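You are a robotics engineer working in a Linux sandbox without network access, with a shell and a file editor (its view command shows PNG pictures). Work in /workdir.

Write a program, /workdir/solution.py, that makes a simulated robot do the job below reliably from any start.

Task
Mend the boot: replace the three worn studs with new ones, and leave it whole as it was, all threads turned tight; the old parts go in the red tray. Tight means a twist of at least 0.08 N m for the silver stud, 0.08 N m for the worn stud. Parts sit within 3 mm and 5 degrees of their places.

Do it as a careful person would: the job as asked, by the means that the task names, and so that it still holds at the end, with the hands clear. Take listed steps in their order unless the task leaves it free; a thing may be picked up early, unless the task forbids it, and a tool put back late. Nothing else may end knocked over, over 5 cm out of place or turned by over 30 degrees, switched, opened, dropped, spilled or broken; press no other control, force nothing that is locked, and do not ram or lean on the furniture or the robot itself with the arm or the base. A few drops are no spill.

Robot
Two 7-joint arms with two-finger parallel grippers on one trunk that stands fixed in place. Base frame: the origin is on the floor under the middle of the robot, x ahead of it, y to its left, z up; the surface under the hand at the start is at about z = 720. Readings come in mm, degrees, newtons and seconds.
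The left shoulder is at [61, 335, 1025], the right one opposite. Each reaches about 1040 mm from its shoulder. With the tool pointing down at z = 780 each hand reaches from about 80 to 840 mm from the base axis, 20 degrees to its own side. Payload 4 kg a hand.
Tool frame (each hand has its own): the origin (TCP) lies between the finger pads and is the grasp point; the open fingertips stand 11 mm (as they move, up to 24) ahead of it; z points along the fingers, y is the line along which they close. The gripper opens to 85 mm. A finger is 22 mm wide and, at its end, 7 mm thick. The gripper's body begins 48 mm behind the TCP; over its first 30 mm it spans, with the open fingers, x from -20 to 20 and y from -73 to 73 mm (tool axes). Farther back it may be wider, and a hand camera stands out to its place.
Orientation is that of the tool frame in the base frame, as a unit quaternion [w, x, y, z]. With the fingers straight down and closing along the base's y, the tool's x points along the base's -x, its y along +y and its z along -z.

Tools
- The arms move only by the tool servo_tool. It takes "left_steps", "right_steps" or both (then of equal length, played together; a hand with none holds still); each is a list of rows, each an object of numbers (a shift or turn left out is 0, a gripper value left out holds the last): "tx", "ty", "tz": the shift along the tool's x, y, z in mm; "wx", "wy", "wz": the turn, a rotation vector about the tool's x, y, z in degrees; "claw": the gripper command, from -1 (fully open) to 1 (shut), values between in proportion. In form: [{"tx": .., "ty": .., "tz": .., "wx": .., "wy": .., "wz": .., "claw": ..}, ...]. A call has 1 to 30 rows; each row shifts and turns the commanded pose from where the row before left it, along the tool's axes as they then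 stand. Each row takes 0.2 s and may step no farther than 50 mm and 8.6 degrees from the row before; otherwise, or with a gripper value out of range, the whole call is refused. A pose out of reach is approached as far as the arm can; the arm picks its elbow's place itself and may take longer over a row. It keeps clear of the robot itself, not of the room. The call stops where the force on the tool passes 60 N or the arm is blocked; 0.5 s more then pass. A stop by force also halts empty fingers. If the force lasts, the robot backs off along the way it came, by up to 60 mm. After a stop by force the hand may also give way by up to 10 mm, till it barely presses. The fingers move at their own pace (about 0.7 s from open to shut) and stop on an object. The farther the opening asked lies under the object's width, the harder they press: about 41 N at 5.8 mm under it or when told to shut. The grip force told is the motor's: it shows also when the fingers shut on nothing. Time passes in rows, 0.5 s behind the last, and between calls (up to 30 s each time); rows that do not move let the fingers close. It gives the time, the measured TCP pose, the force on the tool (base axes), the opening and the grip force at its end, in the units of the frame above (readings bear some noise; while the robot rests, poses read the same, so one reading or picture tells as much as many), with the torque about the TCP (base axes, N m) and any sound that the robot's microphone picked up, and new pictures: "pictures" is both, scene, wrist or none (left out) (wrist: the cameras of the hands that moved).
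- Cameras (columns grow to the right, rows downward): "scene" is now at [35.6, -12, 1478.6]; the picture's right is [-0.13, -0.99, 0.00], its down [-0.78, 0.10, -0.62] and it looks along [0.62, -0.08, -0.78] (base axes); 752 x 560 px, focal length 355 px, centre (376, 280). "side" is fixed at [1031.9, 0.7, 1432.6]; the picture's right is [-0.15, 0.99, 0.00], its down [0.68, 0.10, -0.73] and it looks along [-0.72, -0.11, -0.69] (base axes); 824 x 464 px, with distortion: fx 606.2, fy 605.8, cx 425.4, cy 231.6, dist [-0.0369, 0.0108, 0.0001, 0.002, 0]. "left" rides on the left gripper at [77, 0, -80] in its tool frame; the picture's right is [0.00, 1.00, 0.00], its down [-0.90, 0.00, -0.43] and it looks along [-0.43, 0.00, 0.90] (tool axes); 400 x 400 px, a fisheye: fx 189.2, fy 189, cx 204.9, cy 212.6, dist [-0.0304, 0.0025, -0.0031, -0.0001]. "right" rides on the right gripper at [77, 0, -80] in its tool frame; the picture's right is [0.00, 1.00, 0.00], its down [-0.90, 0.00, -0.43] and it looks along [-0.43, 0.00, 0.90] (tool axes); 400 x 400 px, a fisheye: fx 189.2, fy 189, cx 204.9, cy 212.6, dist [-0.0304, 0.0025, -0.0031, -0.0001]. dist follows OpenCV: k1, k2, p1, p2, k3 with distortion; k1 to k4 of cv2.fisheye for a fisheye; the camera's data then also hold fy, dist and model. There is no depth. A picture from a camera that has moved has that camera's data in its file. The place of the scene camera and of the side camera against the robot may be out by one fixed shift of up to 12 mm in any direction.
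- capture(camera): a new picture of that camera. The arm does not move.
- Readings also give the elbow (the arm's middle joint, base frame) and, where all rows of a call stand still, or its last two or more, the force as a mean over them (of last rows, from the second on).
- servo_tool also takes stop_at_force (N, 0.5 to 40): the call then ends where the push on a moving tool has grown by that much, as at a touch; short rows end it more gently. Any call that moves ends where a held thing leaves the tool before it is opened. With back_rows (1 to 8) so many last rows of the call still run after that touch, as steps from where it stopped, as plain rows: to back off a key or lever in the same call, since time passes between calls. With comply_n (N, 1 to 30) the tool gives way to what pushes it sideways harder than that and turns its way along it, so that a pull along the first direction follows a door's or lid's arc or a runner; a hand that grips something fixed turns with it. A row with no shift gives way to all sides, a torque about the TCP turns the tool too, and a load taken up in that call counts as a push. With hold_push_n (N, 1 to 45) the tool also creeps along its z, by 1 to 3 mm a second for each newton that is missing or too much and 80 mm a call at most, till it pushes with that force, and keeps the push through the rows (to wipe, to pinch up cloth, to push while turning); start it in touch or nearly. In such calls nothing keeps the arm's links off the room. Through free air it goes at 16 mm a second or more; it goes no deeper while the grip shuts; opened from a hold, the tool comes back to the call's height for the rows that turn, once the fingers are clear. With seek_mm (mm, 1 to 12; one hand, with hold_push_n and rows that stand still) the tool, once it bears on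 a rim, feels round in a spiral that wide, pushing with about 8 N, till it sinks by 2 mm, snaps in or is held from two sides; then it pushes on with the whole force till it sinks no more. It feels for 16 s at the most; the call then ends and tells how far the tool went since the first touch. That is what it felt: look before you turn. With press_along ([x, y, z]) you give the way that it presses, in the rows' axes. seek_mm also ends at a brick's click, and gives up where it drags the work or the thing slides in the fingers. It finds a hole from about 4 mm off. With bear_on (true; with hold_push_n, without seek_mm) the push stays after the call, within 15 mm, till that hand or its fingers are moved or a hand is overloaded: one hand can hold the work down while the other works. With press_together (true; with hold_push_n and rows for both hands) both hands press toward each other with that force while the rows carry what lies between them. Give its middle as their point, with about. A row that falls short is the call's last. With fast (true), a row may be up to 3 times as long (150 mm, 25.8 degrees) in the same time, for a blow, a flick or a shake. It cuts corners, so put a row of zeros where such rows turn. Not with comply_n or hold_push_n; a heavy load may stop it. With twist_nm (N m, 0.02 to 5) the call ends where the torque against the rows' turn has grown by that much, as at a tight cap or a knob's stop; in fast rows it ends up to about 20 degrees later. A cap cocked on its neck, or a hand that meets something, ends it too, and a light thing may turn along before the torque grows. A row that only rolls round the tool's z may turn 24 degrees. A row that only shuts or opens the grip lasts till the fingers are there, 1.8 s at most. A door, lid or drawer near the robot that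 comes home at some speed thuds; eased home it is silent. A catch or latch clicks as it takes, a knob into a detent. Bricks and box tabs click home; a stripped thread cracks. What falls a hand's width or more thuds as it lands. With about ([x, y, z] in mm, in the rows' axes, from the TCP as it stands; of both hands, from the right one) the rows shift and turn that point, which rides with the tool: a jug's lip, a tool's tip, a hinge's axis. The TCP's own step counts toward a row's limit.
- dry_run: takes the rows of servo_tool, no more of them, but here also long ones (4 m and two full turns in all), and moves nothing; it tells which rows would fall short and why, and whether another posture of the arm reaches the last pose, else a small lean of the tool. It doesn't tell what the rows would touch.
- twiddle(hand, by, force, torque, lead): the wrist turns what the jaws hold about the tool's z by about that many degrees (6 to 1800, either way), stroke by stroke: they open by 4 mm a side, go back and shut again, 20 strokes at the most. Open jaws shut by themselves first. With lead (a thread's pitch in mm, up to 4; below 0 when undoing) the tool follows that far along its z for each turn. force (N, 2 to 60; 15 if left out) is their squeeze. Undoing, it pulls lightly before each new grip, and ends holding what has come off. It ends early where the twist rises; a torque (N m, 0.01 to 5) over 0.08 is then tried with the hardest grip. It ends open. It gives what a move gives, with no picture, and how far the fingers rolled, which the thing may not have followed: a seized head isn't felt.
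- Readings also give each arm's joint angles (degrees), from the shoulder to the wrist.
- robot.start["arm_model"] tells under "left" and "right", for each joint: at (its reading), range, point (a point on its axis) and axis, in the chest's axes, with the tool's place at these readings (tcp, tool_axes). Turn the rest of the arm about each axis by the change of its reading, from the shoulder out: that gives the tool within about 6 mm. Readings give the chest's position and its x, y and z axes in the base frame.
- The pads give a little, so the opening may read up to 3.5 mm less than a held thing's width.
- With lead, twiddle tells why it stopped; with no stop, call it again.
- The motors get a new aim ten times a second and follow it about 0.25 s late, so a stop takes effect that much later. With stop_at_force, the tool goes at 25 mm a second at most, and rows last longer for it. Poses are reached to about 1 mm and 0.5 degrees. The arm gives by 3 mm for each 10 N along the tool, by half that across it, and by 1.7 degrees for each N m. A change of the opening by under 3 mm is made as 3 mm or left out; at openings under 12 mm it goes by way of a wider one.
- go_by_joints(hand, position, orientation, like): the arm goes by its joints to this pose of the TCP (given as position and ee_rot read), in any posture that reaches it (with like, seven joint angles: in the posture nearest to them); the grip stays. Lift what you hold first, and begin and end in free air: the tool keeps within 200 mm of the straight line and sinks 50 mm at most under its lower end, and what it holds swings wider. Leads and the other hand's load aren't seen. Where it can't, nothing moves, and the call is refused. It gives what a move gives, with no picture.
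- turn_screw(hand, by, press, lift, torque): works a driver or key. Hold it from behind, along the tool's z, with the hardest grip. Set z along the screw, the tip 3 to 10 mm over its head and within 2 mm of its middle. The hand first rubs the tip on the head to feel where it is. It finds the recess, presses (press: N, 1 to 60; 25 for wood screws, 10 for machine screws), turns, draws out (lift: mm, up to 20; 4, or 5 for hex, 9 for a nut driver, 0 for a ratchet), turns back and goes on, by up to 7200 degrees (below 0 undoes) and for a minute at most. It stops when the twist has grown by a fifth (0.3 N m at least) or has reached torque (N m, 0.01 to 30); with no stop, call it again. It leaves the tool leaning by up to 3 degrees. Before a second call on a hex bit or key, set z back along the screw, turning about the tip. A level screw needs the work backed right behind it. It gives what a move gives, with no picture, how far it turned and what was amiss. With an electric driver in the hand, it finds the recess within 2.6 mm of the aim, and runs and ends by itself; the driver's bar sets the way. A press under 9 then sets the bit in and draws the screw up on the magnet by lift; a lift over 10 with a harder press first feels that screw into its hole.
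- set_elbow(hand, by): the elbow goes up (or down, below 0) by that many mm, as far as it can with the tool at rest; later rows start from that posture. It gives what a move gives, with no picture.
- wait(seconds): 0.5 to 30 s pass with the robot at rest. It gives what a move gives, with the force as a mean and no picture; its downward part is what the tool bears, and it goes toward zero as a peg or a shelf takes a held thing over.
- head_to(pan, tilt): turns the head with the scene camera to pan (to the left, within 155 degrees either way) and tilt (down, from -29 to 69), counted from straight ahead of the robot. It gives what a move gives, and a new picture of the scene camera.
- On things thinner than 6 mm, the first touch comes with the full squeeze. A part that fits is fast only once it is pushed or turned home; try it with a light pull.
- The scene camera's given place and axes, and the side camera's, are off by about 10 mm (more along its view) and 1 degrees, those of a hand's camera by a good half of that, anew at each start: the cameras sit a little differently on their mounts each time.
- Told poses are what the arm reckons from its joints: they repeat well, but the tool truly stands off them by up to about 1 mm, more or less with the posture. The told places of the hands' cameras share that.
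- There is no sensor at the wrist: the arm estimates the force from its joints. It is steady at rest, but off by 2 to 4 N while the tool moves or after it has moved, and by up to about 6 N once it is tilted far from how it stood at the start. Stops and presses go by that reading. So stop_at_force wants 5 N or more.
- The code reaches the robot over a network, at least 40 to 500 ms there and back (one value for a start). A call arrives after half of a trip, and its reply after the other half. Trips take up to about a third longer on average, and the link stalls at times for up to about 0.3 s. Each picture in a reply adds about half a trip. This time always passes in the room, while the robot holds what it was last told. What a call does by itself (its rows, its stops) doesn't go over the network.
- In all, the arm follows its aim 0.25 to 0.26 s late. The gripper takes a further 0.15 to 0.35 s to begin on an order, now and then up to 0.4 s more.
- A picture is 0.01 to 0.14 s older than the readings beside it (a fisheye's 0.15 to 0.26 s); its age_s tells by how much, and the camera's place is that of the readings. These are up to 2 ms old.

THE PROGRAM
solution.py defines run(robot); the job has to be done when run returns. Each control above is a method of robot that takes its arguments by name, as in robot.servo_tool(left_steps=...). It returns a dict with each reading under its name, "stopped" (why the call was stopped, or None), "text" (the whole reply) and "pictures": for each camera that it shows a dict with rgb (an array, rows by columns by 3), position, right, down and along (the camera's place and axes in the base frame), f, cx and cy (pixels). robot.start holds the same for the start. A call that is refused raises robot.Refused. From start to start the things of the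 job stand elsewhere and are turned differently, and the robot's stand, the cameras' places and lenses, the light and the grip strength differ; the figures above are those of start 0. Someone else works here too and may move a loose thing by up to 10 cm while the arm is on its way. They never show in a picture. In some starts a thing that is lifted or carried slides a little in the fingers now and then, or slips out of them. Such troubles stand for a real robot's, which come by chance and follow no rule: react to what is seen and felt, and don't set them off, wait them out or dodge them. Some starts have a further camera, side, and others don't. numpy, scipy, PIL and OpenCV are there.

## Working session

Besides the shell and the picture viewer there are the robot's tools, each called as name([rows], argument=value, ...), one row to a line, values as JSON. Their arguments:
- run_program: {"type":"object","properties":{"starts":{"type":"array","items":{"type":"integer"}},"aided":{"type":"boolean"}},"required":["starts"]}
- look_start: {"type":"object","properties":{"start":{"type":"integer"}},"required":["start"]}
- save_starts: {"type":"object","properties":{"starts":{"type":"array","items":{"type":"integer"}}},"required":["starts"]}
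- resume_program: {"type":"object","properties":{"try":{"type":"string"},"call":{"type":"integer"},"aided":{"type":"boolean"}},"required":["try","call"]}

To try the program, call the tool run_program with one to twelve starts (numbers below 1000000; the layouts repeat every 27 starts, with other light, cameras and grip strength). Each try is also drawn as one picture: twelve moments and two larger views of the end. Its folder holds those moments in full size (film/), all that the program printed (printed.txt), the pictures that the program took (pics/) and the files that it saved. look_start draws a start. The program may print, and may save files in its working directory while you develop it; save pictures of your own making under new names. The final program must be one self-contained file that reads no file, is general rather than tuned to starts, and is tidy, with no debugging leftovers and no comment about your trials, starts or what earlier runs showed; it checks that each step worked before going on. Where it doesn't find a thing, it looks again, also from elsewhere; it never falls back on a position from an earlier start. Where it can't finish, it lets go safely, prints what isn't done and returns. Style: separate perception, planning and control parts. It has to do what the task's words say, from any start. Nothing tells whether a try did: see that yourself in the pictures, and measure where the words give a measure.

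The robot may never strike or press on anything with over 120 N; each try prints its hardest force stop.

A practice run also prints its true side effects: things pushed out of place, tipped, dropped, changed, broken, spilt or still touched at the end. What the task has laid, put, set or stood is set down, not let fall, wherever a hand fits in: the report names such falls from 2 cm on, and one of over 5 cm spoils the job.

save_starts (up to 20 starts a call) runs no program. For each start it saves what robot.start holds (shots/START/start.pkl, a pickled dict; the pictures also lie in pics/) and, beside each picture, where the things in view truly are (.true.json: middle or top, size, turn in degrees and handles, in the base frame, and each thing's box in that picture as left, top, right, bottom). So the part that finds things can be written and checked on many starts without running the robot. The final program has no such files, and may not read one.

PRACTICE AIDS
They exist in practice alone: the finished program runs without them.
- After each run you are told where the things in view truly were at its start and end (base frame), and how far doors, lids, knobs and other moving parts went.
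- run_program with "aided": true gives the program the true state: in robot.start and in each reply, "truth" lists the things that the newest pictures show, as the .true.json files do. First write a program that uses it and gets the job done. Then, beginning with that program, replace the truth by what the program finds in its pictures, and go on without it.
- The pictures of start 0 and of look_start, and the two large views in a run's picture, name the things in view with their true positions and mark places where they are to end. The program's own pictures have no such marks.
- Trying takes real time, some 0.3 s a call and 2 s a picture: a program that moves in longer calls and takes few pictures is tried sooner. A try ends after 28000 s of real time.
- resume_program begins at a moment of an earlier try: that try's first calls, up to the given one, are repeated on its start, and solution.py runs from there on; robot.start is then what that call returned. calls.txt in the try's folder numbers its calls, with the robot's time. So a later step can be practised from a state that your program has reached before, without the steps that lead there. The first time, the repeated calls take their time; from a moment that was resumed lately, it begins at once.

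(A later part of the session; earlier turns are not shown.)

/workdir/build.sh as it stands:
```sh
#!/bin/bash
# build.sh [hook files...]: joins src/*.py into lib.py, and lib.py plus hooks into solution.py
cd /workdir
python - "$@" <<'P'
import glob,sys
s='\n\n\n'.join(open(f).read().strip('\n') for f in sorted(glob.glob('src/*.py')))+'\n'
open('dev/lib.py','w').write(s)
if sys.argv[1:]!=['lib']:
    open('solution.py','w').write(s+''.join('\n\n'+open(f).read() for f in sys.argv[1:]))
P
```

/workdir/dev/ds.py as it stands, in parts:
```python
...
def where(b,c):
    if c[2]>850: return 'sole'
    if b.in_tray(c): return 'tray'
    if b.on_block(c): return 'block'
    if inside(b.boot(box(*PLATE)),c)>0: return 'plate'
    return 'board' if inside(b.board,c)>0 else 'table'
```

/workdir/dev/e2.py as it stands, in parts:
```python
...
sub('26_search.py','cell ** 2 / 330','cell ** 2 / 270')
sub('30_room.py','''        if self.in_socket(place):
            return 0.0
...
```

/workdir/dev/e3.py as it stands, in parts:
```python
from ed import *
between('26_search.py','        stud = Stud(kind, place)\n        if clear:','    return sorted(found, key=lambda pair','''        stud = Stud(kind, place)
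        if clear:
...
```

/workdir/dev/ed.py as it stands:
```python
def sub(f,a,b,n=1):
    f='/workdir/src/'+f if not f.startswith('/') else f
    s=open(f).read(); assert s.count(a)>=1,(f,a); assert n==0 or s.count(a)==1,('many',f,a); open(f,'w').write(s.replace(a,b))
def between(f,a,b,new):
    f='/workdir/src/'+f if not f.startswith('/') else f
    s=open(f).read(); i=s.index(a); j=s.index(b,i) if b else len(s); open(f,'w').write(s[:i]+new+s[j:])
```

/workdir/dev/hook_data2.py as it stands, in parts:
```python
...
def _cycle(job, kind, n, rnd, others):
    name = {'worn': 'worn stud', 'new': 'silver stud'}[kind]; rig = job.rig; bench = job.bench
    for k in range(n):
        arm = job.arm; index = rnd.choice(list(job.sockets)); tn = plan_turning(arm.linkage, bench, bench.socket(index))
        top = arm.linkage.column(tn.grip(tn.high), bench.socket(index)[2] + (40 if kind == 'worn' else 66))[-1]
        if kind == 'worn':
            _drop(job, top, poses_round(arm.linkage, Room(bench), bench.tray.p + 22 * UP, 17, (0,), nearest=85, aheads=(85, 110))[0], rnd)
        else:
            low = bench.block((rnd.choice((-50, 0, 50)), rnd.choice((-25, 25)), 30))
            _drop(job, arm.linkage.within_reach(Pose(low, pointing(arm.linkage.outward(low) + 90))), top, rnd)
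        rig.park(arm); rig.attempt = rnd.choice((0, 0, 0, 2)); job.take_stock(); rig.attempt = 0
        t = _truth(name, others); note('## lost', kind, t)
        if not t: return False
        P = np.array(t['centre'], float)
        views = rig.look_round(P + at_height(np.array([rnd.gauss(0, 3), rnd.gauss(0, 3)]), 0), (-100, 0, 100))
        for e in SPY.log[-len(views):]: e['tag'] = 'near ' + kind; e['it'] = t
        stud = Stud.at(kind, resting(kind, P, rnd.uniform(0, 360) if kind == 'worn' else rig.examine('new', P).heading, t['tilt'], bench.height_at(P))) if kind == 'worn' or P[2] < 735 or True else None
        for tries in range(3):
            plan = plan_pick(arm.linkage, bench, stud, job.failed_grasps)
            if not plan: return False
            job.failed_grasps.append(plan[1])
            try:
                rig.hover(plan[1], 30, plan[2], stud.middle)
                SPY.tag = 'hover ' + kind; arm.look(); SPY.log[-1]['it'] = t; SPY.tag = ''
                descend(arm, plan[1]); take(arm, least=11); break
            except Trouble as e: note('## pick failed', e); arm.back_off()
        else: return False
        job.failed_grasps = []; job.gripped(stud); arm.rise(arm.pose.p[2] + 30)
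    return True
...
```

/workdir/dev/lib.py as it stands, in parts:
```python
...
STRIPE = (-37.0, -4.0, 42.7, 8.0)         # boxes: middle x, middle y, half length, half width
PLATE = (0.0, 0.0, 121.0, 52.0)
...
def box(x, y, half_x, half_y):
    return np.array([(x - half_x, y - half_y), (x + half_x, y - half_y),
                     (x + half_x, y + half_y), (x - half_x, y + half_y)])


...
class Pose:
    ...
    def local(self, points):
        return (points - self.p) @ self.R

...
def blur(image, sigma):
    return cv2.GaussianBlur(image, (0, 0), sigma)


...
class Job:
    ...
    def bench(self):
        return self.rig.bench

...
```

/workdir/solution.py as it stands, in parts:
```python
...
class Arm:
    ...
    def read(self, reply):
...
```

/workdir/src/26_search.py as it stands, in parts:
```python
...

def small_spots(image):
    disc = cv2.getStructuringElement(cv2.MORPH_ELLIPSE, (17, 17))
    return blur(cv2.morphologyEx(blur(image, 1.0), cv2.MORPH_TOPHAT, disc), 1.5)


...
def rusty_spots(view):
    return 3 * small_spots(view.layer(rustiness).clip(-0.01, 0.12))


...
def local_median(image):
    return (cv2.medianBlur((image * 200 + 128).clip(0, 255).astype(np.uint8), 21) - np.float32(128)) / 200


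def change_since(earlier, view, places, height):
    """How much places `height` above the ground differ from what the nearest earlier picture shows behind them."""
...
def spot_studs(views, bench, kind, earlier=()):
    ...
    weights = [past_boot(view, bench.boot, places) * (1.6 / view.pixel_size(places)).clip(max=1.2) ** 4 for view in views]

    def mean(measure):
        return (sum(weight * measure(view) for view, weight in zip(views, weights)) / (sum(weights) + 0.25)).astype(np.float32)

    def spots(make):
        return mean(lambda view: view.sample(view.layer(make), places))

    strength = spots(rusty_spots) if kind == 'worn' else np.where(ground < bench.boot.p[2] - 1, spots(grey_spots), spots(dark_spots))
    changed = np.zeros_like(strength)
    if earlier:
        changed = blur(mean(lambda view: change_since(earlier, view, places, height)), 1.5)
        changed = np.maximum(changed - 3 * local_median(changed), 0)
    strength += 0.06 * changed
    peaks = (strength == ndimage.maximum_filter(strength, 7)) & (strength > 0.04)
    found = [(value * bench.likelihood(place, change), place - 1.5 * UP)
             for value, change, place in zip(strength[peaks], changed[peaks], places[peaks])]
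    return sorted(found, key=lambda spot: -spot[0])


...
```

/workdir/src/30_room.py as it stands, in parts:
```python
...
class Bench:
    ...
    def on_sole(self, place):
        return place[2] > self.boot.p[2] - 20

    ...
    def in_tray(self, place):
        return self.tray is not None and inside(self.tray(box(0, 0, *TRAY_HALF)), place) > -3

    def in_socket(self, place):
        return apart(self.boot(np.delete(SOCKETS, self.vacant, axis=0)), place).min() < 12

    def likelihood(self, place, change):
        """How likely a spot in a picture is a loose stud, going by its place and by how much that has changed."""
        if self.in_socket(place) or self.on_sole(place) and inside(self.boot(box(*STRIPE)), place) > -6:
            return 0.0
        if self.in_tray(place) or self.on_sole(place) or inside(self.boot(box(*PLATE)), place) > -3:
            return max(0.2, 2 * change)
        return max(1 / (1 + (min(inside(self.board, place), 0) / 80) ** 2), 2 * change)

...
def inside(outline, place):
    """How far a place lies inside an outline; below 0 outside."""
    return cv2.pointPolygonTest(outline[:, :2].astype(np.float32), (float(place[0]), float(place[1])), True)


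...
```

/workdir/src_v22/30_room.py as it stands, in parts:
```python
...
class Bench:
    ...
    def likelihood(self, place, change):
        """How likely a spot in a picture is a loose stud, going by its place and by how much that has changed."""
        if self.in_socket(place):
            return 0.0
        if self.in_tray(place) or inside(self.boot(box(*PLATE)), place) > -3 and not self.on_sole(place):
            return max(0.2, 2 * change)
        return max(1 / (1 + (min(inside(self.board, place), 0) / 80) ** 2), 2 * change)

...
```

```bash
cd /workdir/dev; cat > e4.py <<'E'
from ed import *
sub('26_search.py','''def small_spots(image):
    disc = cv2.getStructuringElement(cv2.MORPH_ELLIPSE, (17, 17))''','''def small_spots(image, size=17):
    disc = cv2.getStructuringElement(cv2.MORPH_ELLIPSE, (size, size))''')
sub('26_search.py','.clip(-0.01, 0.12))','.clip(-0.01, 0.12), 27)')
sub('30_room.py','''        if self.in_socket(place) or self.on_sole(place) and inside(self.boot(box(*STRIPE)), place) > -6:
''','''        if self.in_socket(place):
''')
sub('26_search.py','''    strength = spots(rusty_spots) if kind == 'worn' else np.where(ground < bench.boot.p[2] - 1, spots(grey_spots), spots(dark_spots))
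''','''    if kind == 'worn':
        strength = spots(rusty_spots)
    else:
        off_stripe = (np.abs(bench.boot.local(places)[..., :2] - STRIPE[:2]) - STRIPE[2:]).max(2) > 7
        strength = np.where(ground < bench.boot.p[2] - 1, spots(grey_spots), spots(dark_spots) * off_stripe)
''')
E
python e4.py; cd ..; ./build.sh lib; cd dev; (timeout 570 python t_find.py 0 > f0.txt 2>&1 &  timeout 570 python t_find.py 1 > f1.txt 2>&1; wait); cat f0.txt f1.txt
```

```text
w 0.36 0.03; w 0.24 0.02; n 0.17 0.03; 
 0 17 2 new tray 91 found [(0, 1.3, 4.4, 0.96)] false [(3, 'block', 0.0, 0.02), (4, 'block', 0.0, 0.02), (5, 'board', 0.0, 0.01)] [(0, 0.8)] 8
w 0.35 0.03; n 0.32 0.02; w 0.34 0.03; 
 1 24 2 worn board 0 found [(0, 0.73, 2.4, 0.1)] false [(1, 'board', 0.0, 0.02), (2, 'table', 0.0, 0.02), (3, 'table', 0.0, 0.02)] [(1, 0.14)] 8
w 0.46 0.02; w 1.26 0.02; n 0.18 0.06; n 0.38 0.06; n 0.32 0.07; 
 1 26 7 new sole 111 found [(2, 0.65, 8.1, 0.03)] false [(3, 'sole', 0.0, 0.02), (4, 'sole', 0.0, 0.02), (5, 'board', 0.0, 0.01)] [] 10
w 0.43 0.03; w 0.75 0.03; w 0.49 0.04; n 0.45 0.03; 
 1 31 9 new sole 91 found [(0, 1.14, 4.9, 0.31)] false [(3, 'sole', 0.0, 0.04), (4, 'block', 0.0, 0.03), (5, 'board', 0.0, 0.02)] [(7, 0.09)] 8
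w 0.44 0.02; w 0.42 0.02; w 0.55 0.02; 
 1 37 5 worn sole 180 found [] false [(0, 'table', 0.0, 0.02), (1, 'table', 0.0, 0.02), (2, 'board', 0.0, 0.02)] [(28, 0.05)] 10

 1 37 6 new board 116 found [] false [(2, 'block', 0.0, 0.02), (3, 'block', 0.0, 0.01), (4, 'block', 0.0, 0.01)] [] 7
n 0.18 0.02; n 0.3 0.02; 
 1 37 9 new plate 91 found [] false [(2, 'block', 0.0, 0.02), (3, 'block', 0.0, 0.01), (4, 'block', 0.0, 0.01)] [] 8
n 0.37 0.02; w 0.3 0.02; w 0.18 0.03; 
 1 57 5 new table 91 found [(2, 0.9, 4.4, 0.18)] false [(3, 'sole', 0.54, 0.04), (4, 'sole', 0.0, 0.04), (5, 'board', 0.0, 0.02)] [(2, 0.2)] 8
n 0.83 0.06; w 0.26 0.12; w 0.37 0.1; w 0.19 0.13; 
 1 83 4 worn board 35 found [(1, 0.83, 1.3, 0.16)] false [(2, 'board', 0.52, 0.08), (3, 'table', 0.51, 0.07), (4, 'table', 0.0, 0.03)] [(1, 0.19)] 10
n 0.25 0.03; w 0.23 0.03; n 0.39 0.03; w 0.38 0.03; 
 0 23 1 worn board 0 found [] false [(0, 'table', 0.0, 0.03), (1, 'table', 0.0, 0.02), (2, 'table', 0.0, 0.02)] [] 9
n 0.97 0.04; n 0.41 0.05; w 0.19 0.03; w 0.41 0.03; w 0.5 0.03; w 0.39 0.03; w 0.48 0.03; w 0.51 0.03; w 0.14 0.02; w 0.5 0.02; w 0.3 0.03; w 0.39 0.02; w 0.18 0.02; w 0.32 0.02; w 0.32 0.02; n 0.37 0.03; n 0.35 0.04; n 0.27 0.04; n 0.32 0.03; w 0.59 0.03; n 0.4 0.04; w 0.46 0.03; w 0.46 0.03; w 0.26 0.03; w 1.4 0.03; w 0.34 0.03; n 0.44 0.08; w 0.32 0.02; 
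 1 45 2 worn plate 35 found [] false [(1, 'table', 0.0, 0.03), (2, 'table', 0.0, 0.02), (3, 'board', 0.0, 0.02)] [(48, 0.04)] 8
n 0.42 0.02; w 0.4 0.03; w 1.85 0.03; 
 1 61 3 worn table 35 found [(0, 0.66, 2.3, 0.18)] false [(1, 'table', 0.0, 0.03), (2, 'table', 0.0, 0.03), (3, 'table', 0.0, 0.02)] [(0, 0.28)] 9
w 0.51 0.03; w 0.44 0.03; w 0.54 0.03; n 0.29 0.06; 
 1 61 10 new plate 35 found [] false [(2, 'tray', 0.0, 0.11), (3, 'sole', 0.0, 0.05), (4, 'plate', 0.0, 0.03)] [] 6
w 0.23 0.02; w 0.23 0.02; n 0.4 0.01; n 0.3 0.02; 
```

```bash
cd /workdir/dev; cat > e5.py <<'E'
from ed import *
sub('30_room.py','''        if self.in_tray(place) or self.on_sole(place) or inside(self.boot(box(*PLATE)), place) > -3:
''','''        if self.in_tray(place) or inside(self.boot(box(*PLATE)), place) > -3 and not self.on_sole(place):
''')
between('26_search.py',"    if kind == 'worn':\n        strength = spots(rusty","    peaks = (strength",'''    changed = np.zeros_like(ground)
    if earlier:
        changed = blur(mean(lambda view: change_since(earlier, view, places, height)), 1.5)
        changed = np.maximum(changed - 3 * local_median(changed), 0)
    if kind == 'worn':
        strength = spots(rusty_spots)
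    else:
        off_stripe = (np.abs(bench.boot.local(places)[..., :2] - STRIPE[:2]) - STRIPE[2:]).max(2) > 7
        on_white = spots(dark_spots) * off_stripe * np.clip(4 * changed, 0.2, 1)
        strength = np.where(ground < bench.boot.p[2] - 1, spots(grey_spots), on_white)
    strength += 0.06 * changed
''')
E
python e5.py; cd ..; ./build.sh lib; sed -n '/^def spot_studs/,/^def sole_white/p' src/26_search.py; cd dev; (timeout 570 python t_find.py 0 > f0.txt 2>&1 &  timeout 570 python t_find.py 1 > f1.txt 2>&1; wait); cat f0.txt f1.txt | grep -E "found" | cut -c1-210
```

```text
def spot_studs(views, bench, kind, earlier=()):
    """Places where a loose stud of this kind may lie, the likeliest first: (strength, place).

    What was not there in the earlier pictures counts for more.
    """
    cell, height = 3.0, 10.0
    places = bench_grid(bench, cell, 260)
    ground = np.full(places.shape[:2], bench.table, np.float32)
    for outline, top in bench.surfaces():
        drawn(None, (bench.block.local(outline) - bench.block.local(places[0, 0]))[:, :2] / cell, top, ground)
    places[..., 2] = ground + height
    weights = [past_boot(view, bench.boot, places) * (1.6 / view.pixel_size(places)).clip(max=1.2) ** 4 for view in views]

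    def mean(measure):
        return (sum(weight * measure(view) for view, weight in zip(views, weights)) / (sum(weights) + 0.25)).astype(np.float32)

    def spots(make):
        return mean(lambda view: view.sample(view.layer(make), places))

    changed = np.zeros_like(ground)
    if earlier:
        changed = blur(mean(lambda view: change_since(earlier, view, places, height)), 1.5)
        changed = np.maximum(changed - 3 * local_median(changed), 0)
    if kind == 'worn':
        strength = spots(rusty_spots)
    else:
        off_stripe = (np.abs(bench.boot.local(places)[..., :2] - STRIPE[:2]) - STRIPE[2:]).max(2) > 7
        on_white = spots(dark_spots) * off_stripe * np.clip(4 * changed, 0.2, 1)
        strength = np.where(ground < bench.boot.p[2] - 1, spots(grey_spots), on_white)
    strength += 0.06 * changed
    peaks = (strength == ndimage.maximum_filter(strength, 7)) & (strength > 0.04)
    found = [(value * bench.likelihood(place, change), place - 1.5 * UP)
             for value, change, place in zip(strength[peaks], changed[peaks], places[peaks])]
    return sorted(found, key=lambda spot: -spot[0])


def find_studs(views, bench, kind, white, earlier, count=8):
    """The loose studs of this kind that the pictures may show, the likeliest first: (weight, stud)."""
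    found = []
    for strength, place in spot_studs(views, bench, kind, earlier)[:count]:
        clear = [view for view in views if past_boot(view, bench.boot, place + at_height(ring(10, 6), 0)).all()]
        stud = Stud(kind, place)
        if clear:
            nearest = sorted(clear, key=lambda view: view.pixel_size(place))[:3]
            fitted = StudFit(nearest, kind, place, bench).search(4.5)
            if fitted.score > 0.5 and kind_by_colour(nearest, fitted, white) == kind:
                stud = fitted
            elif kind_by_colour(nearest, stud, white) not in (kind, None):
                strength *= 0.3
        if strength > 0.02 and not bench.in_socket(stud.middle):
            in_the_way = stud.score > 1 and bench.on_sole(stud.middle)
            found.append((strength * np.clip(stud.score, 0.2, 1.2) * (3 if in_the_way else 1), stud))
    return sorted(found, key=lambda pair: -pair[0])


def sole_white(views, boot):
 0 17 2 new tray 91 found [(0, 1.3, 4.4, 0.96)] false [(3, 'block', 0.0, 0.02), (4, 'block', 0.0, 0.02), (5, 'board', 0.0, 0.01)] [(0, 0.8)] 6
 1 24 2 worn board 0 found [(0, 0.73, 2.4, 0.1)] false [(1, 'board', 0.0, 0.02), (2, 'table', 0.0, 0.02), (3, 'table', 0.0, 0.02)] [(2, 0.14)] 8
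 1 26 7 new sole 111 found [(2, 0.72, 5.5, 0.07)] false [(3, 'sole', 0.0, 0.04), (4, 'sole', 0.0, 0.02), (5, 'board', 0.0, 0.01)] [(4, 0.09)] 8
 1 31 9 new sole 91 found [(0, 1.14, 4.9, 0.51)] false [(3, 'sole', 0.0, 0.04), (4, 'block', 0.0, 0.03), (5, 'board', 0.0, 0.02)] [(4, 0.15)] 8
 1 37 6 new board 116 found [] false [(2, 'block', 0.0, 0.02), (3, 'block', 0.0, 0.01), (4, 'block', 0.0, 0.01)] [] 10
 1 37 9 new plate 91 found [] false [(2, 'block', 0.0, 0.02), (3, 'block', 0.0, 0.01), (4, 'block', 0.0, 0.01)] [] 11
 1 57 5 new table 91 found [(2, 0.9, 4.4, 0.18)] false [(3, 'sole', 0.54, 0.06), (4, 'sole', 0.0, 0.04), (5, 'board', 0.0, 0.02)] [(2, 0.2)] 9
 1 83 4 worn board 35 found [(1, 0.83, 1.3, 0.16)] false [(2, 'board', 0.52, 0.08), (3, 'table', 0.51, 0.07), (4, 'table', 0.0, 0.03)] [(1, 0.19)] 10
 0 23 1 worn board 0 found [] false [(0, 'table', 0.0, 0.03), (1, 'table', 0.0, 0.02), (2, 'table', 0.0, 0.02)] [] 8
 1 45 2 worn plate 35 found [] false [(1, 'table', 0.0, 0.03), (2, 'table', 0.0, 0.02), (3, 'board', 0.0, 0.02)] [(51, 0.04)] 11
 1 61 3 worn table 35 found [(0, 0.66, 2.3, 0.18)] false [(1, 'table', 0.0, 0.03), (2, 'table', 0.0, 0.03), (3, 'table', 0.0, 0.02)] [(0, 0.28)] 10
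 1 61 10 new plate 35 found [] false [(2, 'tray', 0.0, 0.11), (3, 'sole', 0.0, 0.05), (4, 'plate', 0.0, 0.03)] [] 8
```

```bash
cd /workdir; ./build.sh dev/hook_log.py dev/hook_trace.py dev/hook_drop.py; python -c "import ast;ast.parse(open('solution.py').read())"
```

```text
(no output)
```

run_program(starts=[112,113,114,115,116,117,118,119,120,121,122,123], aided=true)

```text
start 112: the program ran to its end; ended at 654 s after 254 calls; force stops 0; side effects: none; picture: runs/023_start112/film.png
truly, at the start (base frame, mm): silver stud middle [520.0, -206.0, 737.0], turned 83.0 degrees; silver stud middle [686.0, 143.0, 858.0], turned -90.0 degrees; silver stud middle [634.0, 0.0, 858.0], turned -90.0 degrees; silver stud middle [767.0, 76.0, 737.0], turned -62.0 degrees; silver stud middle [624.0, -136.0, 737.0], turned -34.0 degrees; silver stud middle [693.0, -57.0, 858.0], turned -90.0 degrees; worn stud middle [644.0, 143.0, 856.0], turned -90.0 degrees; worn stud middle [693.0, 0.0, 856.0], turned -90.0 degrees; worn stud middle [641.0, -57.0, 856.0], turned -90.0 degrees; stud tray top [512.0, 72.0, 733.0], turned 127.0 degrees; red tray middle [512.0, 72.0, 740.0], turned 127.0 degrees; blue football boot middle [665.0, 35.0, 790.0], turned -90.0 degrees; stud changing board middle [615.0, 35.0, 730.0], turned -90.0 degrees
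truly, at the end (base frame, mm): silver stud middle [490.0, -115.0, 747.0], turned 108.0 degrees; silver stud middle [686.0, 143.0, 858.0], turned -90.0 degrees; silver stud middle [634.0, 0.0, 858.0], turned -90.0 degrees; silver stud middle [767.0, 76.0, 737.0], turned -62.0 degrees; silver stud middle [624.0, -137.0, 737.0], turned -34.0 degrees; silver stud middle [693.0, -57.0, 858.0], turned -90.0 degrees; worn stud middle [644.0, 143.0, 856.0], turned -90.0 degrees; worn stud middle [693.0, 0.0, 856.0], turned -90.0 degrees; worn stud middle [539.0, 35.0, 741.0], turned 133.0 degrees; stud tray top [512.0, 72.0, 733.0], turned 127.0 degrees; lasted black shoe middle [515.0, 640.0, 786.0], turned -90.0 degrees; soling cradle middle [515.0, 640.0, 754.0], turned -90.0 degrees; new rubber outsole middle [620.0, 370.0, 731.0], turned -180.0 degrees
Setback: the new stud is not where it was seen.
dropped worn [561. -34. 913.]
Setback: the stud slipped out of the fingers.
Setback: the fingers shut to 11 mm, which is not a stud.
Not done: socket 1 has no tight new stud.
Not done: socket 4 has no tight new stud.
Not done: socket 5 has no tight new stud.

start 113: the program ran to its end; ended at 469 s after 203 calls; force stops 0; side effects: none; picture: runs/023_start113/film.png
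truly, at the start (base frame, mm): silver stud middle [522.0, 71.0, 737.0], turned 155.0 degrees; silver stud middle [686.0, 93.0, 858.0], turned -90.0 degrees; silver stud middle [634.0, -50.0, 858.0], turned -90.0 degrees; silver stud middle [495.0, -14.0, 738.0], turned 58.0 degrees; silver stud middle [576.0, -152.0, 737.0], turned 55.0 degrees; silver stud middle [693.0, -107.0, 858.0], turned -90.0 degrees; worn stud middle [644.0, 93.0, 856.0], turned -90.0 degrees; worn stud middle [693.0, -50.0, 856.0], turned -90.0 degrees; worn stud middle [641.0, -107.0, 856.0], turned -90.0 degrees; stud tray top [515.0, 155.0, 733.0], turned -90.0 degrees; blue football boot middle [665.0, -15.0, 790.0], turned -90.0 degrees; stud changing board middle [615.0, -15.0, 730.0], turned -90.0 degrees; red tray middle [515.0, 155.0, 740.0], turned -90.0 degrees
truly, at the end (base frame, mm): silver stud middle [522.0, 71.0, 737.0], turned 155.0 degrees; silver stud middle [687.0, 93.0, 858.0], turned -90.0 degrees; silver stud middle [634.0, -50.0, 858.0], turned -90.0 degrees; silver stud middle [495.0, -14.0, 738.0], turned 58.0 degrees; silver stud middle [490.0, -165.0, 747.0], turned 106.0 degrees; silver stud middle [693.0, -107.0, 858.0], turned -90.0 degrees; worn stud middle [516.0, 122.0, 741.0], turned 0.0 degrees; worn stud middle [693.0, -50.0, 856.0], turned -90.0 degrees; worn stud middle [641.0, -107.0, 856.0], turned -90.0 degrees; stud tray top [515.0, 155.0, 733.0], turned -90.0 degrees; lasted black shoe middle [515.0, 590.0, 786.0], turned -90.0 degrees; soling cradle middle [515.0, 590.0, 754.0], turned -90.0 degrees; new rubber outsole middle [620.0, 320.0, 731.0], turned -180.0 degrees
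dropped worn [435. 187. 887.]
Setback: the stud slipped out of the fingers.
Not done: socket 5 has no tight new stud.
Not done: socket 1 has no tight new stud.
Not done: socket 4 has no tight new stud.

start 114: the program ran to its end; ended at 1075 s after 455 calls; force stops 0; side effects: none; picture: runs/023_start114/film.png
truly, at the start (base frame, mm): silver stud middle [447.0, -367.0, 728.0], turned -137.0 degrees; silver stud middle [564.0, -543.0, 858.0], turned 90.0 degrees; silver stud middle [616.0, -400.0, 858.0], turned 90.0 degrees; silver stud middle [508.0, -391.0, 737.0], turned -68.0 degrees; silver stud middle [671.0, -514.0, 737.0], turned -72.0 degrees; silver stud middle [557.0, -343.0, 858.0], turned 90.0 degrees; worn stud middle [606.0, -543.0, 856.0], turned 90.0 degrees; worn stud middle [557.0, -400.0, 856.0], turned 90.0 degrees; worn stud middle [609.0, -343.0, 856.0], turned 90.0 degrees; stud tray top [735.0, -605.0, 733.0], turned 90.0 degrees; blue football boot middle [585.0, -435.0, 790.0], turned 90.0 degrees
truly, at the end (base frame, mm): silver stud middle [447.0, -367.0, 728.0], turned -137.0 degrees; silver stud middle [565.0, -543.0, 858.0], turned 90.0 degrees; silver stud middle [618.0, -400.0, 858.0], turned 90.0 degrees; silver stud middle [612.0, -343.0, 858.0], turned 23.0 degrees; silver stud middle [595.0, -388.0, 863.0], turned 50.0 degrees; silver stud middle [560.0, -343.0, 858.0], turned 90.0 degrees; worn stud middle [607.0, -543.0, 856.0], turned 90.0 degrees; worn stud middle [737.0, -572.0, 742.0], turned 179.0 degrees; worn stud middle [721.0, -621.0, 742.0], turned -90.0 degrees; stud tray top [736.0, -605.0, 733.0], turned 90.0 degrees; blue football boot middle [587.0, -435.0, 790.0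], turned 90.0 degrees; stud changing board middle [636.0, -435.0, 730.0], turned 90.0 degrees; red tray middle [736.0, -605.0, 740.0], turned 90.0 degrees; new rubber outsole middle [630.0, -770.0, 731.0], turned 0.0 degrees
Setback: the stud slipped out of the fingers.
dropped new [ 594. -389.  919.]
Setback: the stud slipped out of the fingers.
Setback: a stud has left its socket.
Setback: the stud is no longer where it was.
Not done: socket 4 has no tight new stud.
Not done: socket 5 has no tight new stud.

start 115: the program ran to its end; ended at 712 s after 325 calls; force stops 0; side effects: none; picture: runs/023_start115/film.png
truly, at the start (base frame, mm): silver stud middle [737.0, -336.0, 737.0], turned 177.0 degrees; silver stud middle [736.0, -7.0, 858.0], turned -90.0 degrees; silver stud middle [684.0, -150.0, 858.0], turned -90.0 degrees; silver stud middle [648.0, -386.0, 728.0], turned 178.0 degrees; silver stud middle [485.0, -248.0, 730.0], turned 176.0 degrees; silver stud middle [743.0, -207.0, 858.0], turned -90.0 degrees; worn stud middle [694.0, -7.0, 856.0], turned -90.0 degrees; worn stud middle [743.0, -150.0, 856.0], turned -90.0 degrees; worn stud middle [691.0, -207.0, 856.0], turned -90.0 degrees; stud tray top [565.0, 55.0, 733.0], turned -90.0 degrees; red tray middle [565.0, 55.0, 740.0], turned -90.0 degrees; blue football boot middle [715.0, -115.0, 790.0], turned -90.0 degrees
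truly, at the end (base frame, mm): silver stud middle [690.0, -206.0, 858.0], turned 35.0 degrees; silver stud middle [736.0, -6.0, 858.0], turned -90.0 degrees; silver stud middle [683.0, -149.0, 858.0], turned -90.0 degrees; silver stud middle [648.0, -386.0, 728.0], turned 178.0 degrees; silver stud middle [485.0, -248.0, 730.0], turned 176.0 degrees; silver stud middle [742.0, -206.0, 858.0], turned -90.0 degrees; worn stud middle [694.0, -6.0, 856.0], turned -90.0 degrees; worn stud middle [742.0, -149.0, 856.0], turned -90.0 degrees; worn stud middle [563.0, 91.0, 742.0], turned 180.0 degrees; stud tray top [565.0, 56.0, 733.0], turned -90.0 degrees; lasted black shoe middle [565.0, 490.0, 786.0], turned -90.0 degrees; soling cradle middle [565.0, 490.0, 754.0], turned -90.0 degrees; brown leather quarter middle [710.0, 703.0, 721.0], turned 90.0 degrees
dropped new [ 630. -209.  918.]
Setback: the stud slipped out of the fingers.
Setback: a stud has left its socket.
Not done: socket 4 has no tight new stud.
Not done: socket 5 has no tight new stud.

start 116: the program ran to its end; ended at 638 s after 268 calls; force stops 0; side effects: none; picture: runs/023_start116/film.png
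truly, at the start (base frame, mm): silver stud middle [479.0, -267.0, 738.0], turned -77.0 degrees; silver stud middle [686.0, 93.0, 858.0], turned -90.0 degrees; silver stud middle [634.0, -50.0, 858.0], turned -90.0 degrees; silver stud middle [758.0, -164.0, 737.0], turned 150.0 degrees; silver stud middle [478.0, -58.0, 738.0], turned -8.0 degrees; silver stud middle [693.0, -107.0, 858.0], turned -90.0 degrees; worn stud middle [644.0, 93.0, 856.0], turned -90.0 degrees; worn stud middle [693.0, -50.0, 856.0], turned -90.0 degrees; worn stud middle [641.0, -107.0, 856.0], turned -90.0 degrees; stud tray top [515.0, 155.0, 733.0], turned -90.0 degrees; red tray middle [515.0, 155.0, 740.0], turned -90.0 degrees; blue football boot middle [665.0, -15.0, 790.0], turned -90.0 degrees; stud changing board middle [615.0, -15.0, 730.0], turned -90.0 degrees; new rubber outsole middle [620.0, 320.0, 731.0], turned -180.0 degrees
truly, at the end (base frame, mm): silver stud middle [479.0, -266.0, 738.0], turned -77.0 degrees; silver stud middle [686.0, 93.0, 858.0], turned -90.0 degrees; silver stud middle [634.0, -50.0, 858.0], turned -90.0 degrees; silver stud middle [758.0, -164.0, 737.0], turned 150.0 degrees; silver stud middle [641.0, -107.0, 858.0], turned 141.0 degrees; silver stud middle [693.0, -107.0, 858.0], turned -90.0 degrees; worn stud middle [644.0, 93.0, 856.0], turned -90.0 degrees; worn stud middle [693.0, -50.0, 856.0], turned -90.0 degrees; worn stud middle [514.0, 190.0, 742.0], turned 180.0 degrees; stud tray top [515.0, 155.0, 733.0], turned -90.0 degrees; lasted black shoe middle [515.0, 590.0, 786.0], turned -90.0 degrees; soling cradle middle [515.0, 590.0, 754.0], turned -90.0 degrees; new rubber outsole middle [620.0, 320.0, 731.0], turned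 -180.0 degrees
dropped new [ 640. -105.  918.]
Setback: the stud slipped out of the fingers.
Not done: socket 4 has no tight new stud.
Not done: socket 5 has no tight new stud.

start 117: the program ran to its end; ended at 818 s after 336 calls; force stops 0; side effects: none; picture: runs/023_start117/film.png
truly, at the start (base frame, mm): silver stud middle [475.0, -571.0, 737.0], turned 124.0 degrees; silver stud middle [564.0, -543.0, 858.0], turned 90.0 degrees; silver stud middle [616.0, -400.0, 858.0], turned 90.0 degrees; silver stud middle [674.0, -350.0, 737.0], turned 49.0 degrees; silver stud middle [712.0, -496.0, 737.0], turned -131.0 degrees; silver stud middle [557.0, -343.0, 858.0], turned 90.0 degrees; worn stud middle [606.0, -543.0, 856.0], turned 90.0 degrees; worn stud middle [557.0, -400.0, 856.0], turned 90.0 degrees; worn stud middle [609.0, -343.0, 856.0], turned 90.0 degrees; stud tray top [735.0, -605.0, 733.0], turned 90.0 degrees; blue football boot middle [585.0, -435.0, 790.0], turned 90.0 degrees
truly, at the end (base frame, mm): silver stud middle [475.0, -571.0, 737.0], turned 124.0 degrees; silver stud middle [564.0, -544.0, 858.0], turned 90.0 degrees; silver stud middle [616.0, -401.0, 858.0], turned 90.0 degrees; silver stud middle [606.0, -379.0, 861.0], turned -102.0 degrees; silver stud middle [557.0, -401.0, 858.0], turned 76.0 degrees; silver stud middle [557.0, -344.0, 858.0], turned 90.0 degrees; worn stud middle [606.0, -544.0, 856.0], turned 90.0 degrees; worn stud middle [735.0, -572.0, 742.0], turned -180.0 degrees; worn stud middle [609.0, -344.0, 856.0], turned 90.0 degrees; stud tray top [735.0, -606.0, 733.0], turned 90.0 degrees; blue football boot middle [585.0, -436.0, 790.0], turned 90.0 degrees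; stud changing board middle [635.0, -436.0, 730.0], turned 90.0 degrees; red tray middle [735.0, -606.0, 740.0], turned 90.0 degrees; new rubber outsole middle [630.0, -770.0, 731.0], turned 0.0 degrees
dropped new [ 588. -379.  918.]
Setback: the stud slipped out of the fingers.
Setback: a stud has left its socket.
Not done: socket 1 has no tight new stud.
Not done: socket 5 has no tight new stud.

start 118: the program ran to its end; ended at 686 s after 301 calls; force stops 0; side effects: none; picture: runs/023_start118/film.png
truly, at the start (base frame, mm): silver stud middle [532.0, -55.0, 737.0], turned 61.0 degrees; silver stud middle [686.0, 93.0, 858.0], turned -90.0 degrees; silver stud middle [634.0, -50.0, 858.0], turned -90.0 degrees; silver stud middle [757.0, 11.0, 737.0], turned 81.0 degrees; silver stud middle [576.0, -245.0, 737.0], turned -31.0 degrees; silver stud middle [693.0, -107.0, 858.0], turned -90.0 degrees; worn stud middle [644.0, 93.0, 856.0], turned -90.0 degrees; worn stud middle [693.0, -50.0, 856.0], turned -90.0 degrees; worn stud middle [641.0, -107.0, 856.0], turned -90.0 degrees; stud tray top [515.0, 155.0, 733.0], turned -90.0 degrees; blue football boot middle [665.0, -15.0, 790.0], turned -90.0 degrees; red tray middle [515.0, 155.0, 740.0], turned -90.0 degrees; stud changing board middle [615.0, -15.0, 730.0], turned -90.0 degrees
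truly, at the end (base frame, mm): silver stud middle [642.0, -107.0, 858.0], turned 133.0 degrees; silver stud middle [686.0, 93.0, 858.0], turned -90.0 degrees; silver stud middle [635.0, -50.0, 858.0], turned -90.0 degrees; silver stud middle [758.0, 11.0, 737.0], turned 81.0 degrees; silver stud middle [577.0, -245.0, 737.0], turned -31.0 degrees; silver stud middle [694.0, -107.0, 858.0], turned -90.0 degrees; worn stud middle [644.0, 93.0, 856.0], turned -90.0 degrees; worn stud middle [694.0, -50.0, 856.0], turned -90.0 degrees; worn stud middle [515.0, 121.0, 742.0], turned -150.0 degrees; stud tray top [515.0, 155.0, 733.0], turned -90.0 degrees; lasted black shoe middle [515.0, 590.0, 786.0], turned -90.0 degrees; soling cradle middle [515.0, 590.0, 754.0], turned -90.0 degrees; new rubber outsole middle [620.0, 320.0, 731.0], turned -180.0 degrees
Setback: the stud slipped out of the fingers.
dropped new [ 642. -106.  918.]
Setback: the stud slipped out of the fingers.
Not done: socket 4 has no tight new stud.
Not done: socket 5 has no tight new stud.

start 119: the program ran to its end; ended at 504 s after 187 calls; force stops 0; side effects: none; picture: runs/023_start119/film.png
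truly, at the start (base frame, mm): silver stud middle [570.0, -286.0, 729.0], turned 171.0 degrees; silver stud middle [686.0, 93.0, 858.0], turned -90.0 degrees; silver stud middle [634.0, -50.0, 858.0], turned -90.0 degrees; silver stud middle [576.0, -124.0, 737.0], turned 11.0 degrees; silver stud middle [487.0, 12.0, 737.0], turned -2.0 degrees; silver stud middle [693.0, -107.0, 858.0], turned -90.0 degrees; worn stud middle [644.0, 93.0, 856.0], turned -90.0 degrees; worn stud middle [693.0, -50.0, 856.0], turned -90.0 degrees; worn stud middle [641.0, -107.0, 856.0], turned -90.0 degrees; stud tray top [515.0, 155.0, 733.0], turned -90.0 degrees; red tray middle [515.0, 155.0, 740.0], turned -90.0 degrees; blue football boot middle [665.0, -15.0, 790.0], turned -90.0 degrees
truly, at the end (base frame, mm): silver stud middle [570.0, -286.0, 729.0], turned 171.0 degrees; silver stud middle [686.0, 93.0, 858.0], turned -90.0 degrees; silver stud middle [635.0, -51.0, 858.0], turned -90.0 degrees; silver stud middle [491.0, -165.0, 747.0], turned 100.0 degrees; silver stud middle [487.0, 12.0, 737.0], turned -2.0 degrees; silver stud middle [694.0, -107.0, 858.0], turned -90.0 degrees; worn stud middle [644.0, 93.0, 856.0], turned -90.0 degrees; worn stud middle [694.0, -50.0, 856.0], turned -90.0 degrees; worn stud middle [516.0, 189.0, 742.0], turned 180.0 degrees; stud tray top [515.0, 155.0, 733.0], turned -90.0 degrees; lasted black shoe middle [515.0, 590.0, 786.0], turned -90.0 degrees; soling cradle middle [515.0, 590.0, 754.0], turned -90.0 degrees; new rubber outsole middle [620.0, 320.0, 731.0], turned -180.0 degrees
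dropped worn [549.  -8. 912.]
Setback: the stud slipped out of the fingers.
Not done: socket 1 has no tight new stud.
Not done: socket 4 has no tight new stud.
Not done: socket 5 has no tight new stud.

start 120: the program ran to its end; ended at 430 s after 190 calls; force stops 0; side effects: none; picture: runs/023_start120/film.png
truly, at the start (base frame, mm): silver stud middle [745.0, -187.0, 737.0], turned -156.0 degrees; silver stud middle [686.0, 93.0, 858.0], turned -90.0 degrees; silver stud middle [634.0, -50.0, 858.0], turned -90.0 degrees; silver stud middle [452.0, -111.0, 737.0], turned -72.0 degrees; silver stud middle [549.0, 37.0, 737.0], turned 156.0 degrees; silver stud middle [693.0, -107.0, 858.0], turned -90.0 degrees; worn stud middle [644.0, 93.0, 856.0], turned -90.0 degrees; worn stud middle [693.0, -50.0, 856.0], turned -90.0 degrees; worn stud middle [641.0, -107.0, 856.0], turned -90.0 degrees; stud tray top [515.0, 155.0, 733.0], turned -90.0 degrees; blue football boot middle [665.0, -15.0, 790.0], turned -90.0 degrees; stud changing board middle [615.0, -15.0, 730.0], turned -90.0 degrees; red tray middle [515.0, 155.0, 740.0], turned -90.0 degrees
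truly, at the end (base frame, mm): silver stud middle [745.0, -188.0, 737.0], turned -156.0 degrees; silver stud middle [686.0, 92.0, 858.0], turned -91.0 degrees; silver stud middle [632.0, -51.0, 858.0], turned -91.0 degrees; silver stud middle [452.0, -112.0, 737.0], turned -72.0 degrees; silver stud middle [491.0, -165.0, 747.0], turned 106.0 degrees; silver stud middle [690.0, -108.0, 858.0], turned -91.0 degrees; worn stud middle [644.0, 92.0, 856.0], turned -91.0 degrees; worn stud middle [691.0, -51.0, 856.0], turned -91.0 degrees; worn stud middle [515.0, 189.0, 742.0], turned -60.0 degrees; stud tray top [515.0, 155.0, 733.0], turned -90.0 degrees; lasted black shoe middle [515.0, 590.0, 786.0], turned -90.0 degrees; soling cradle middle [515.0, 590.0, 754.0], turned -90.0 degrees; new rubber outsole middle [620.0, 320.0, 731.0], turned -180.0 degrees
dropped worn [ 641. -107.  913.]
Setback: the stud slipped out of the fingers.
Not done: socket 1 has no tight new stud.
Not done: socket 4 has no tight new stud.
Not done: socket 5 has no tight new stud.

start 121: the program ran to its end; ended at 559 s after 235 calls; force stops 0; side effects: none; picture: runs/023_start121/film.png
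truly, at the start (base frame, mm): silver stud middle [560.0, 1.0, 737.0], turned 48.0 degrees; silver stud middle [686.0, 93.0, 858.0], turned -90.0 degrees; silver stud middle [634.0, -50.0, 858.0], turned -90.0 degrees; silver stud middle [537.0, -57.0, 737.0], turned -18.0 degrees; silver stud middle [576.0, -196.0, 737.0], turned 72.0 degrees; silver stud middle [693.0, -107.0, 858.0], turned -90.0 degrees; worn stud middle [644.0, 93.0, 856.0], turned -90.0 degrees; worn stud middle [693.0, -50.0, 856.0], turned -90.0 degrees; worn stud middle [641.0, -107.0, 856.0], turned -90.0 degrees; stud tray top [515.0, 155.0, 733.0], turned -90.0 degrees; red tray middle [515.0, 155.0, 740.0], turned -90.0 degrees; blue football boot middle [665.0, -15.0, 790.0], turned -90.0 degrees; stud changing board middle [615.0, -15.0, 730.0], turned -90.0 degrees; new rubber outsole middle [620.0, 320.0, 731.0], turned -180.0 degrees
truly, at the end (base frame, mm): silver stud middle [561.0, 1.0, 737.0], turned 48.0 degrees; silver stud middle [687.0, 93.0, 858.0], turned -90.0 degrees; silver stud middle [635.0, -50.0, 858.0], turned -90.0 degrees; silver stud middle [643.0, -107.0, 858.0], turned -41.0 degrees; silver stud middle [576.0, -196.0, 737.0], turned 72.0 degrees; silver stud middle [695.0, -107.0, 858.0], turned -90.0 degrees; worn stud middle [645.0, 93.0, 856.0], turned -90.0 degrees; worn stud middle [694.0, -50.0, 856.0], turned -90.0 degrees; worn stud middle [517.0, 190.0, 742.0], turned 180.0 degrees; stud tray top [515.0, 155.0, 733.0], turned -90.0 degrees; lasted black shoe middle [515.0, 590.0, 786.0], turned -90.0 degrees; soling cradle middle [515.0, 590.0, 754.0], turned -90.0 degrees; new rubber outsole middle [620.0, 320.0, 731.0], turned -180.0 degrees
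dropped new [ 642. -106.  918.]
Setback: the stud slipped out of the fingers.
Not done: socket 4 has no tight new stud.
Not done: socket 5 has no tight new stud.

start 122: the program ran to its end; ended at 700 s after 326 calls; force stops 0; side effects: none; picture: runs/023_start122/film.png
truly, at the start (base frame, mm): silver stud middle [509.0, -293.0, 729.0], turned -18.0 degrees; silver stud middle [686.0, 93.0, 858.0], turned -90.0 degrees; silver stud middle [634.0, -50.0, 858.0], turned -90.0 degrees; silver stud middle [510.0, 63.0, 737.0], turned 57.0 degrees; silver stud middle [563.0, -81.0, 738.0], turned 46.0 degrees; silver stud middle [693.0, -107.0, 858.0], turned -90.0 degrees; worn stud middle [644.0, 93.0, 856.0], turned -90.0 degrees; worn stud middle [693.0, -50.0, 856.0], turned -90.0 degrees; worn stud middle [641.0, -107.0, 856.0], turned -90.0 degrees; stud tray top [515.0, 155.0, 733.0], turned -90.0 degrees; red tray middle [515.0, 155.0, 740.0], turned -90.0 degrees; blue football boot middle [665.0, -15.0, 790.0], turned -90.0 degrees; stud changing board middle [615.0, -15.0, 730.0], turned -90.0 degrees; new rubber outsole middle [620.0, 320.0, 731.0], turned -180.0 degrees
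truly, at the end (base frame, mm): silver stud middle [509.0, -293.0, 729.0], turned -18.0 degrees; silver stud middle [686.0, 91.0, 858.0], turned -90.0 degrees; silver stud middle [634.0, -52.0, 858.0], turned -90.0 degrees; silver stud middle [510.0, 63.0, 737.0], turned 57.0 degrees; silver stud middle [641.0, -109.0, 858.0], turned 44.0 degrees; silver stud middle [693.0, -109.0, 858.0], turned -90.0 degrees; worn stud middle [644.0, 91.0, 856.0], turned -90.0 degrees; worn stud middle [693.0, -52.0, 856.0], turned -90.0 degrees; worn stud middle [515.0, 186.0, 742.0], turned -180.0 degrees; stud tray top [515.0, 154.0, 733.0], turned -90.0 degrees; lasted black shoe middle [515.0, 590.0, 786.0], turned -90.0 degrees; soling cradle middle [515.0, 590.0, 754.0], turned -90.0 degrees; new rubber outsole middle [620.0, 320.0, 731.0], turned -180.0 degrees
dropped new [ 640. -109.  917.]
Setback: the stud slipped out of the fingers.
Setback: a stud has left its socket.
Not done: socket 4 has no tight new stud.
Not done: socket 5 has no tight new stud.

start 123: the program ran to its end; ended at 697 s after 326 calls; force stops 0; side effects: none; picture: runs/023_start123/film.png
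truly, at the start (base frame, mm): silver stud middle [629.0, -235.0, 737.0], turned 140.0 degrees; silver stud middle [834.0, -207.0, 858.0], turned -135.0 degrees; silver stud middle [696.0, -272.0, 858.0], turned -135.0 degrees; silver stud middle [677.0, -440.0, 737.0], turned -54.0 degrees; silver stud middle [721.0, -423.0, 737.0], turned 171.0 degrees; silver stud middle [697.0, -354.0, 858.0], turned -135.0 degrees; worn stud middle [804.0, -177.0, 856.0], turned -135.0 degrees; worn stud middle [738.0, -313.0, 856.0], turned -135.0 degrees; worn stud middle [660.0, -317.0, 856.0], turned -135.0 degrees; stud tray top [711.0, -94.0, 733.0], turned -133.0 degrees
truly, at the end (base frame, mm): silver stud middle [660.0, -318.0, 858.0], turned 146.0 degrees; silver stud middle [833.0, -208.0, 858.0], turned -135.0 degrees; silver stud middle [695.0, -273.0, 858.0], turned -135.0 degrees; silver stud middle [677.0, -440.0, 737.0], turned -54.0 degrees; silver stud middle [720.0, -423.0, 737.0], turned 171.0 degrees; silver stud middle [697.0, -355.0, 858.0], turned -135.0 degrees; worn stud middle [803.0, -178.0, 856.0], turned -135.0 degrees; worn stud middle [737.0, -314.0, 856.0], turned -135.0 degrees; worn stud middle [734.0, -71.0, 742.0], turned 75.0 degrees; stud tray top [710.0, -94.0, 733.0], turned -133.0 degrees; blue football boot middle [742.0, -270.0, 790.0], turned -135.0 degrees
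dropped new [ 570. -280.  918.]
Setback: the stud slipped out of the fingers.
Setback: a stud has left its socket.
Not done: socket 4 has no tight new stud.
Not done: socket 5 has no tight new stud.
```

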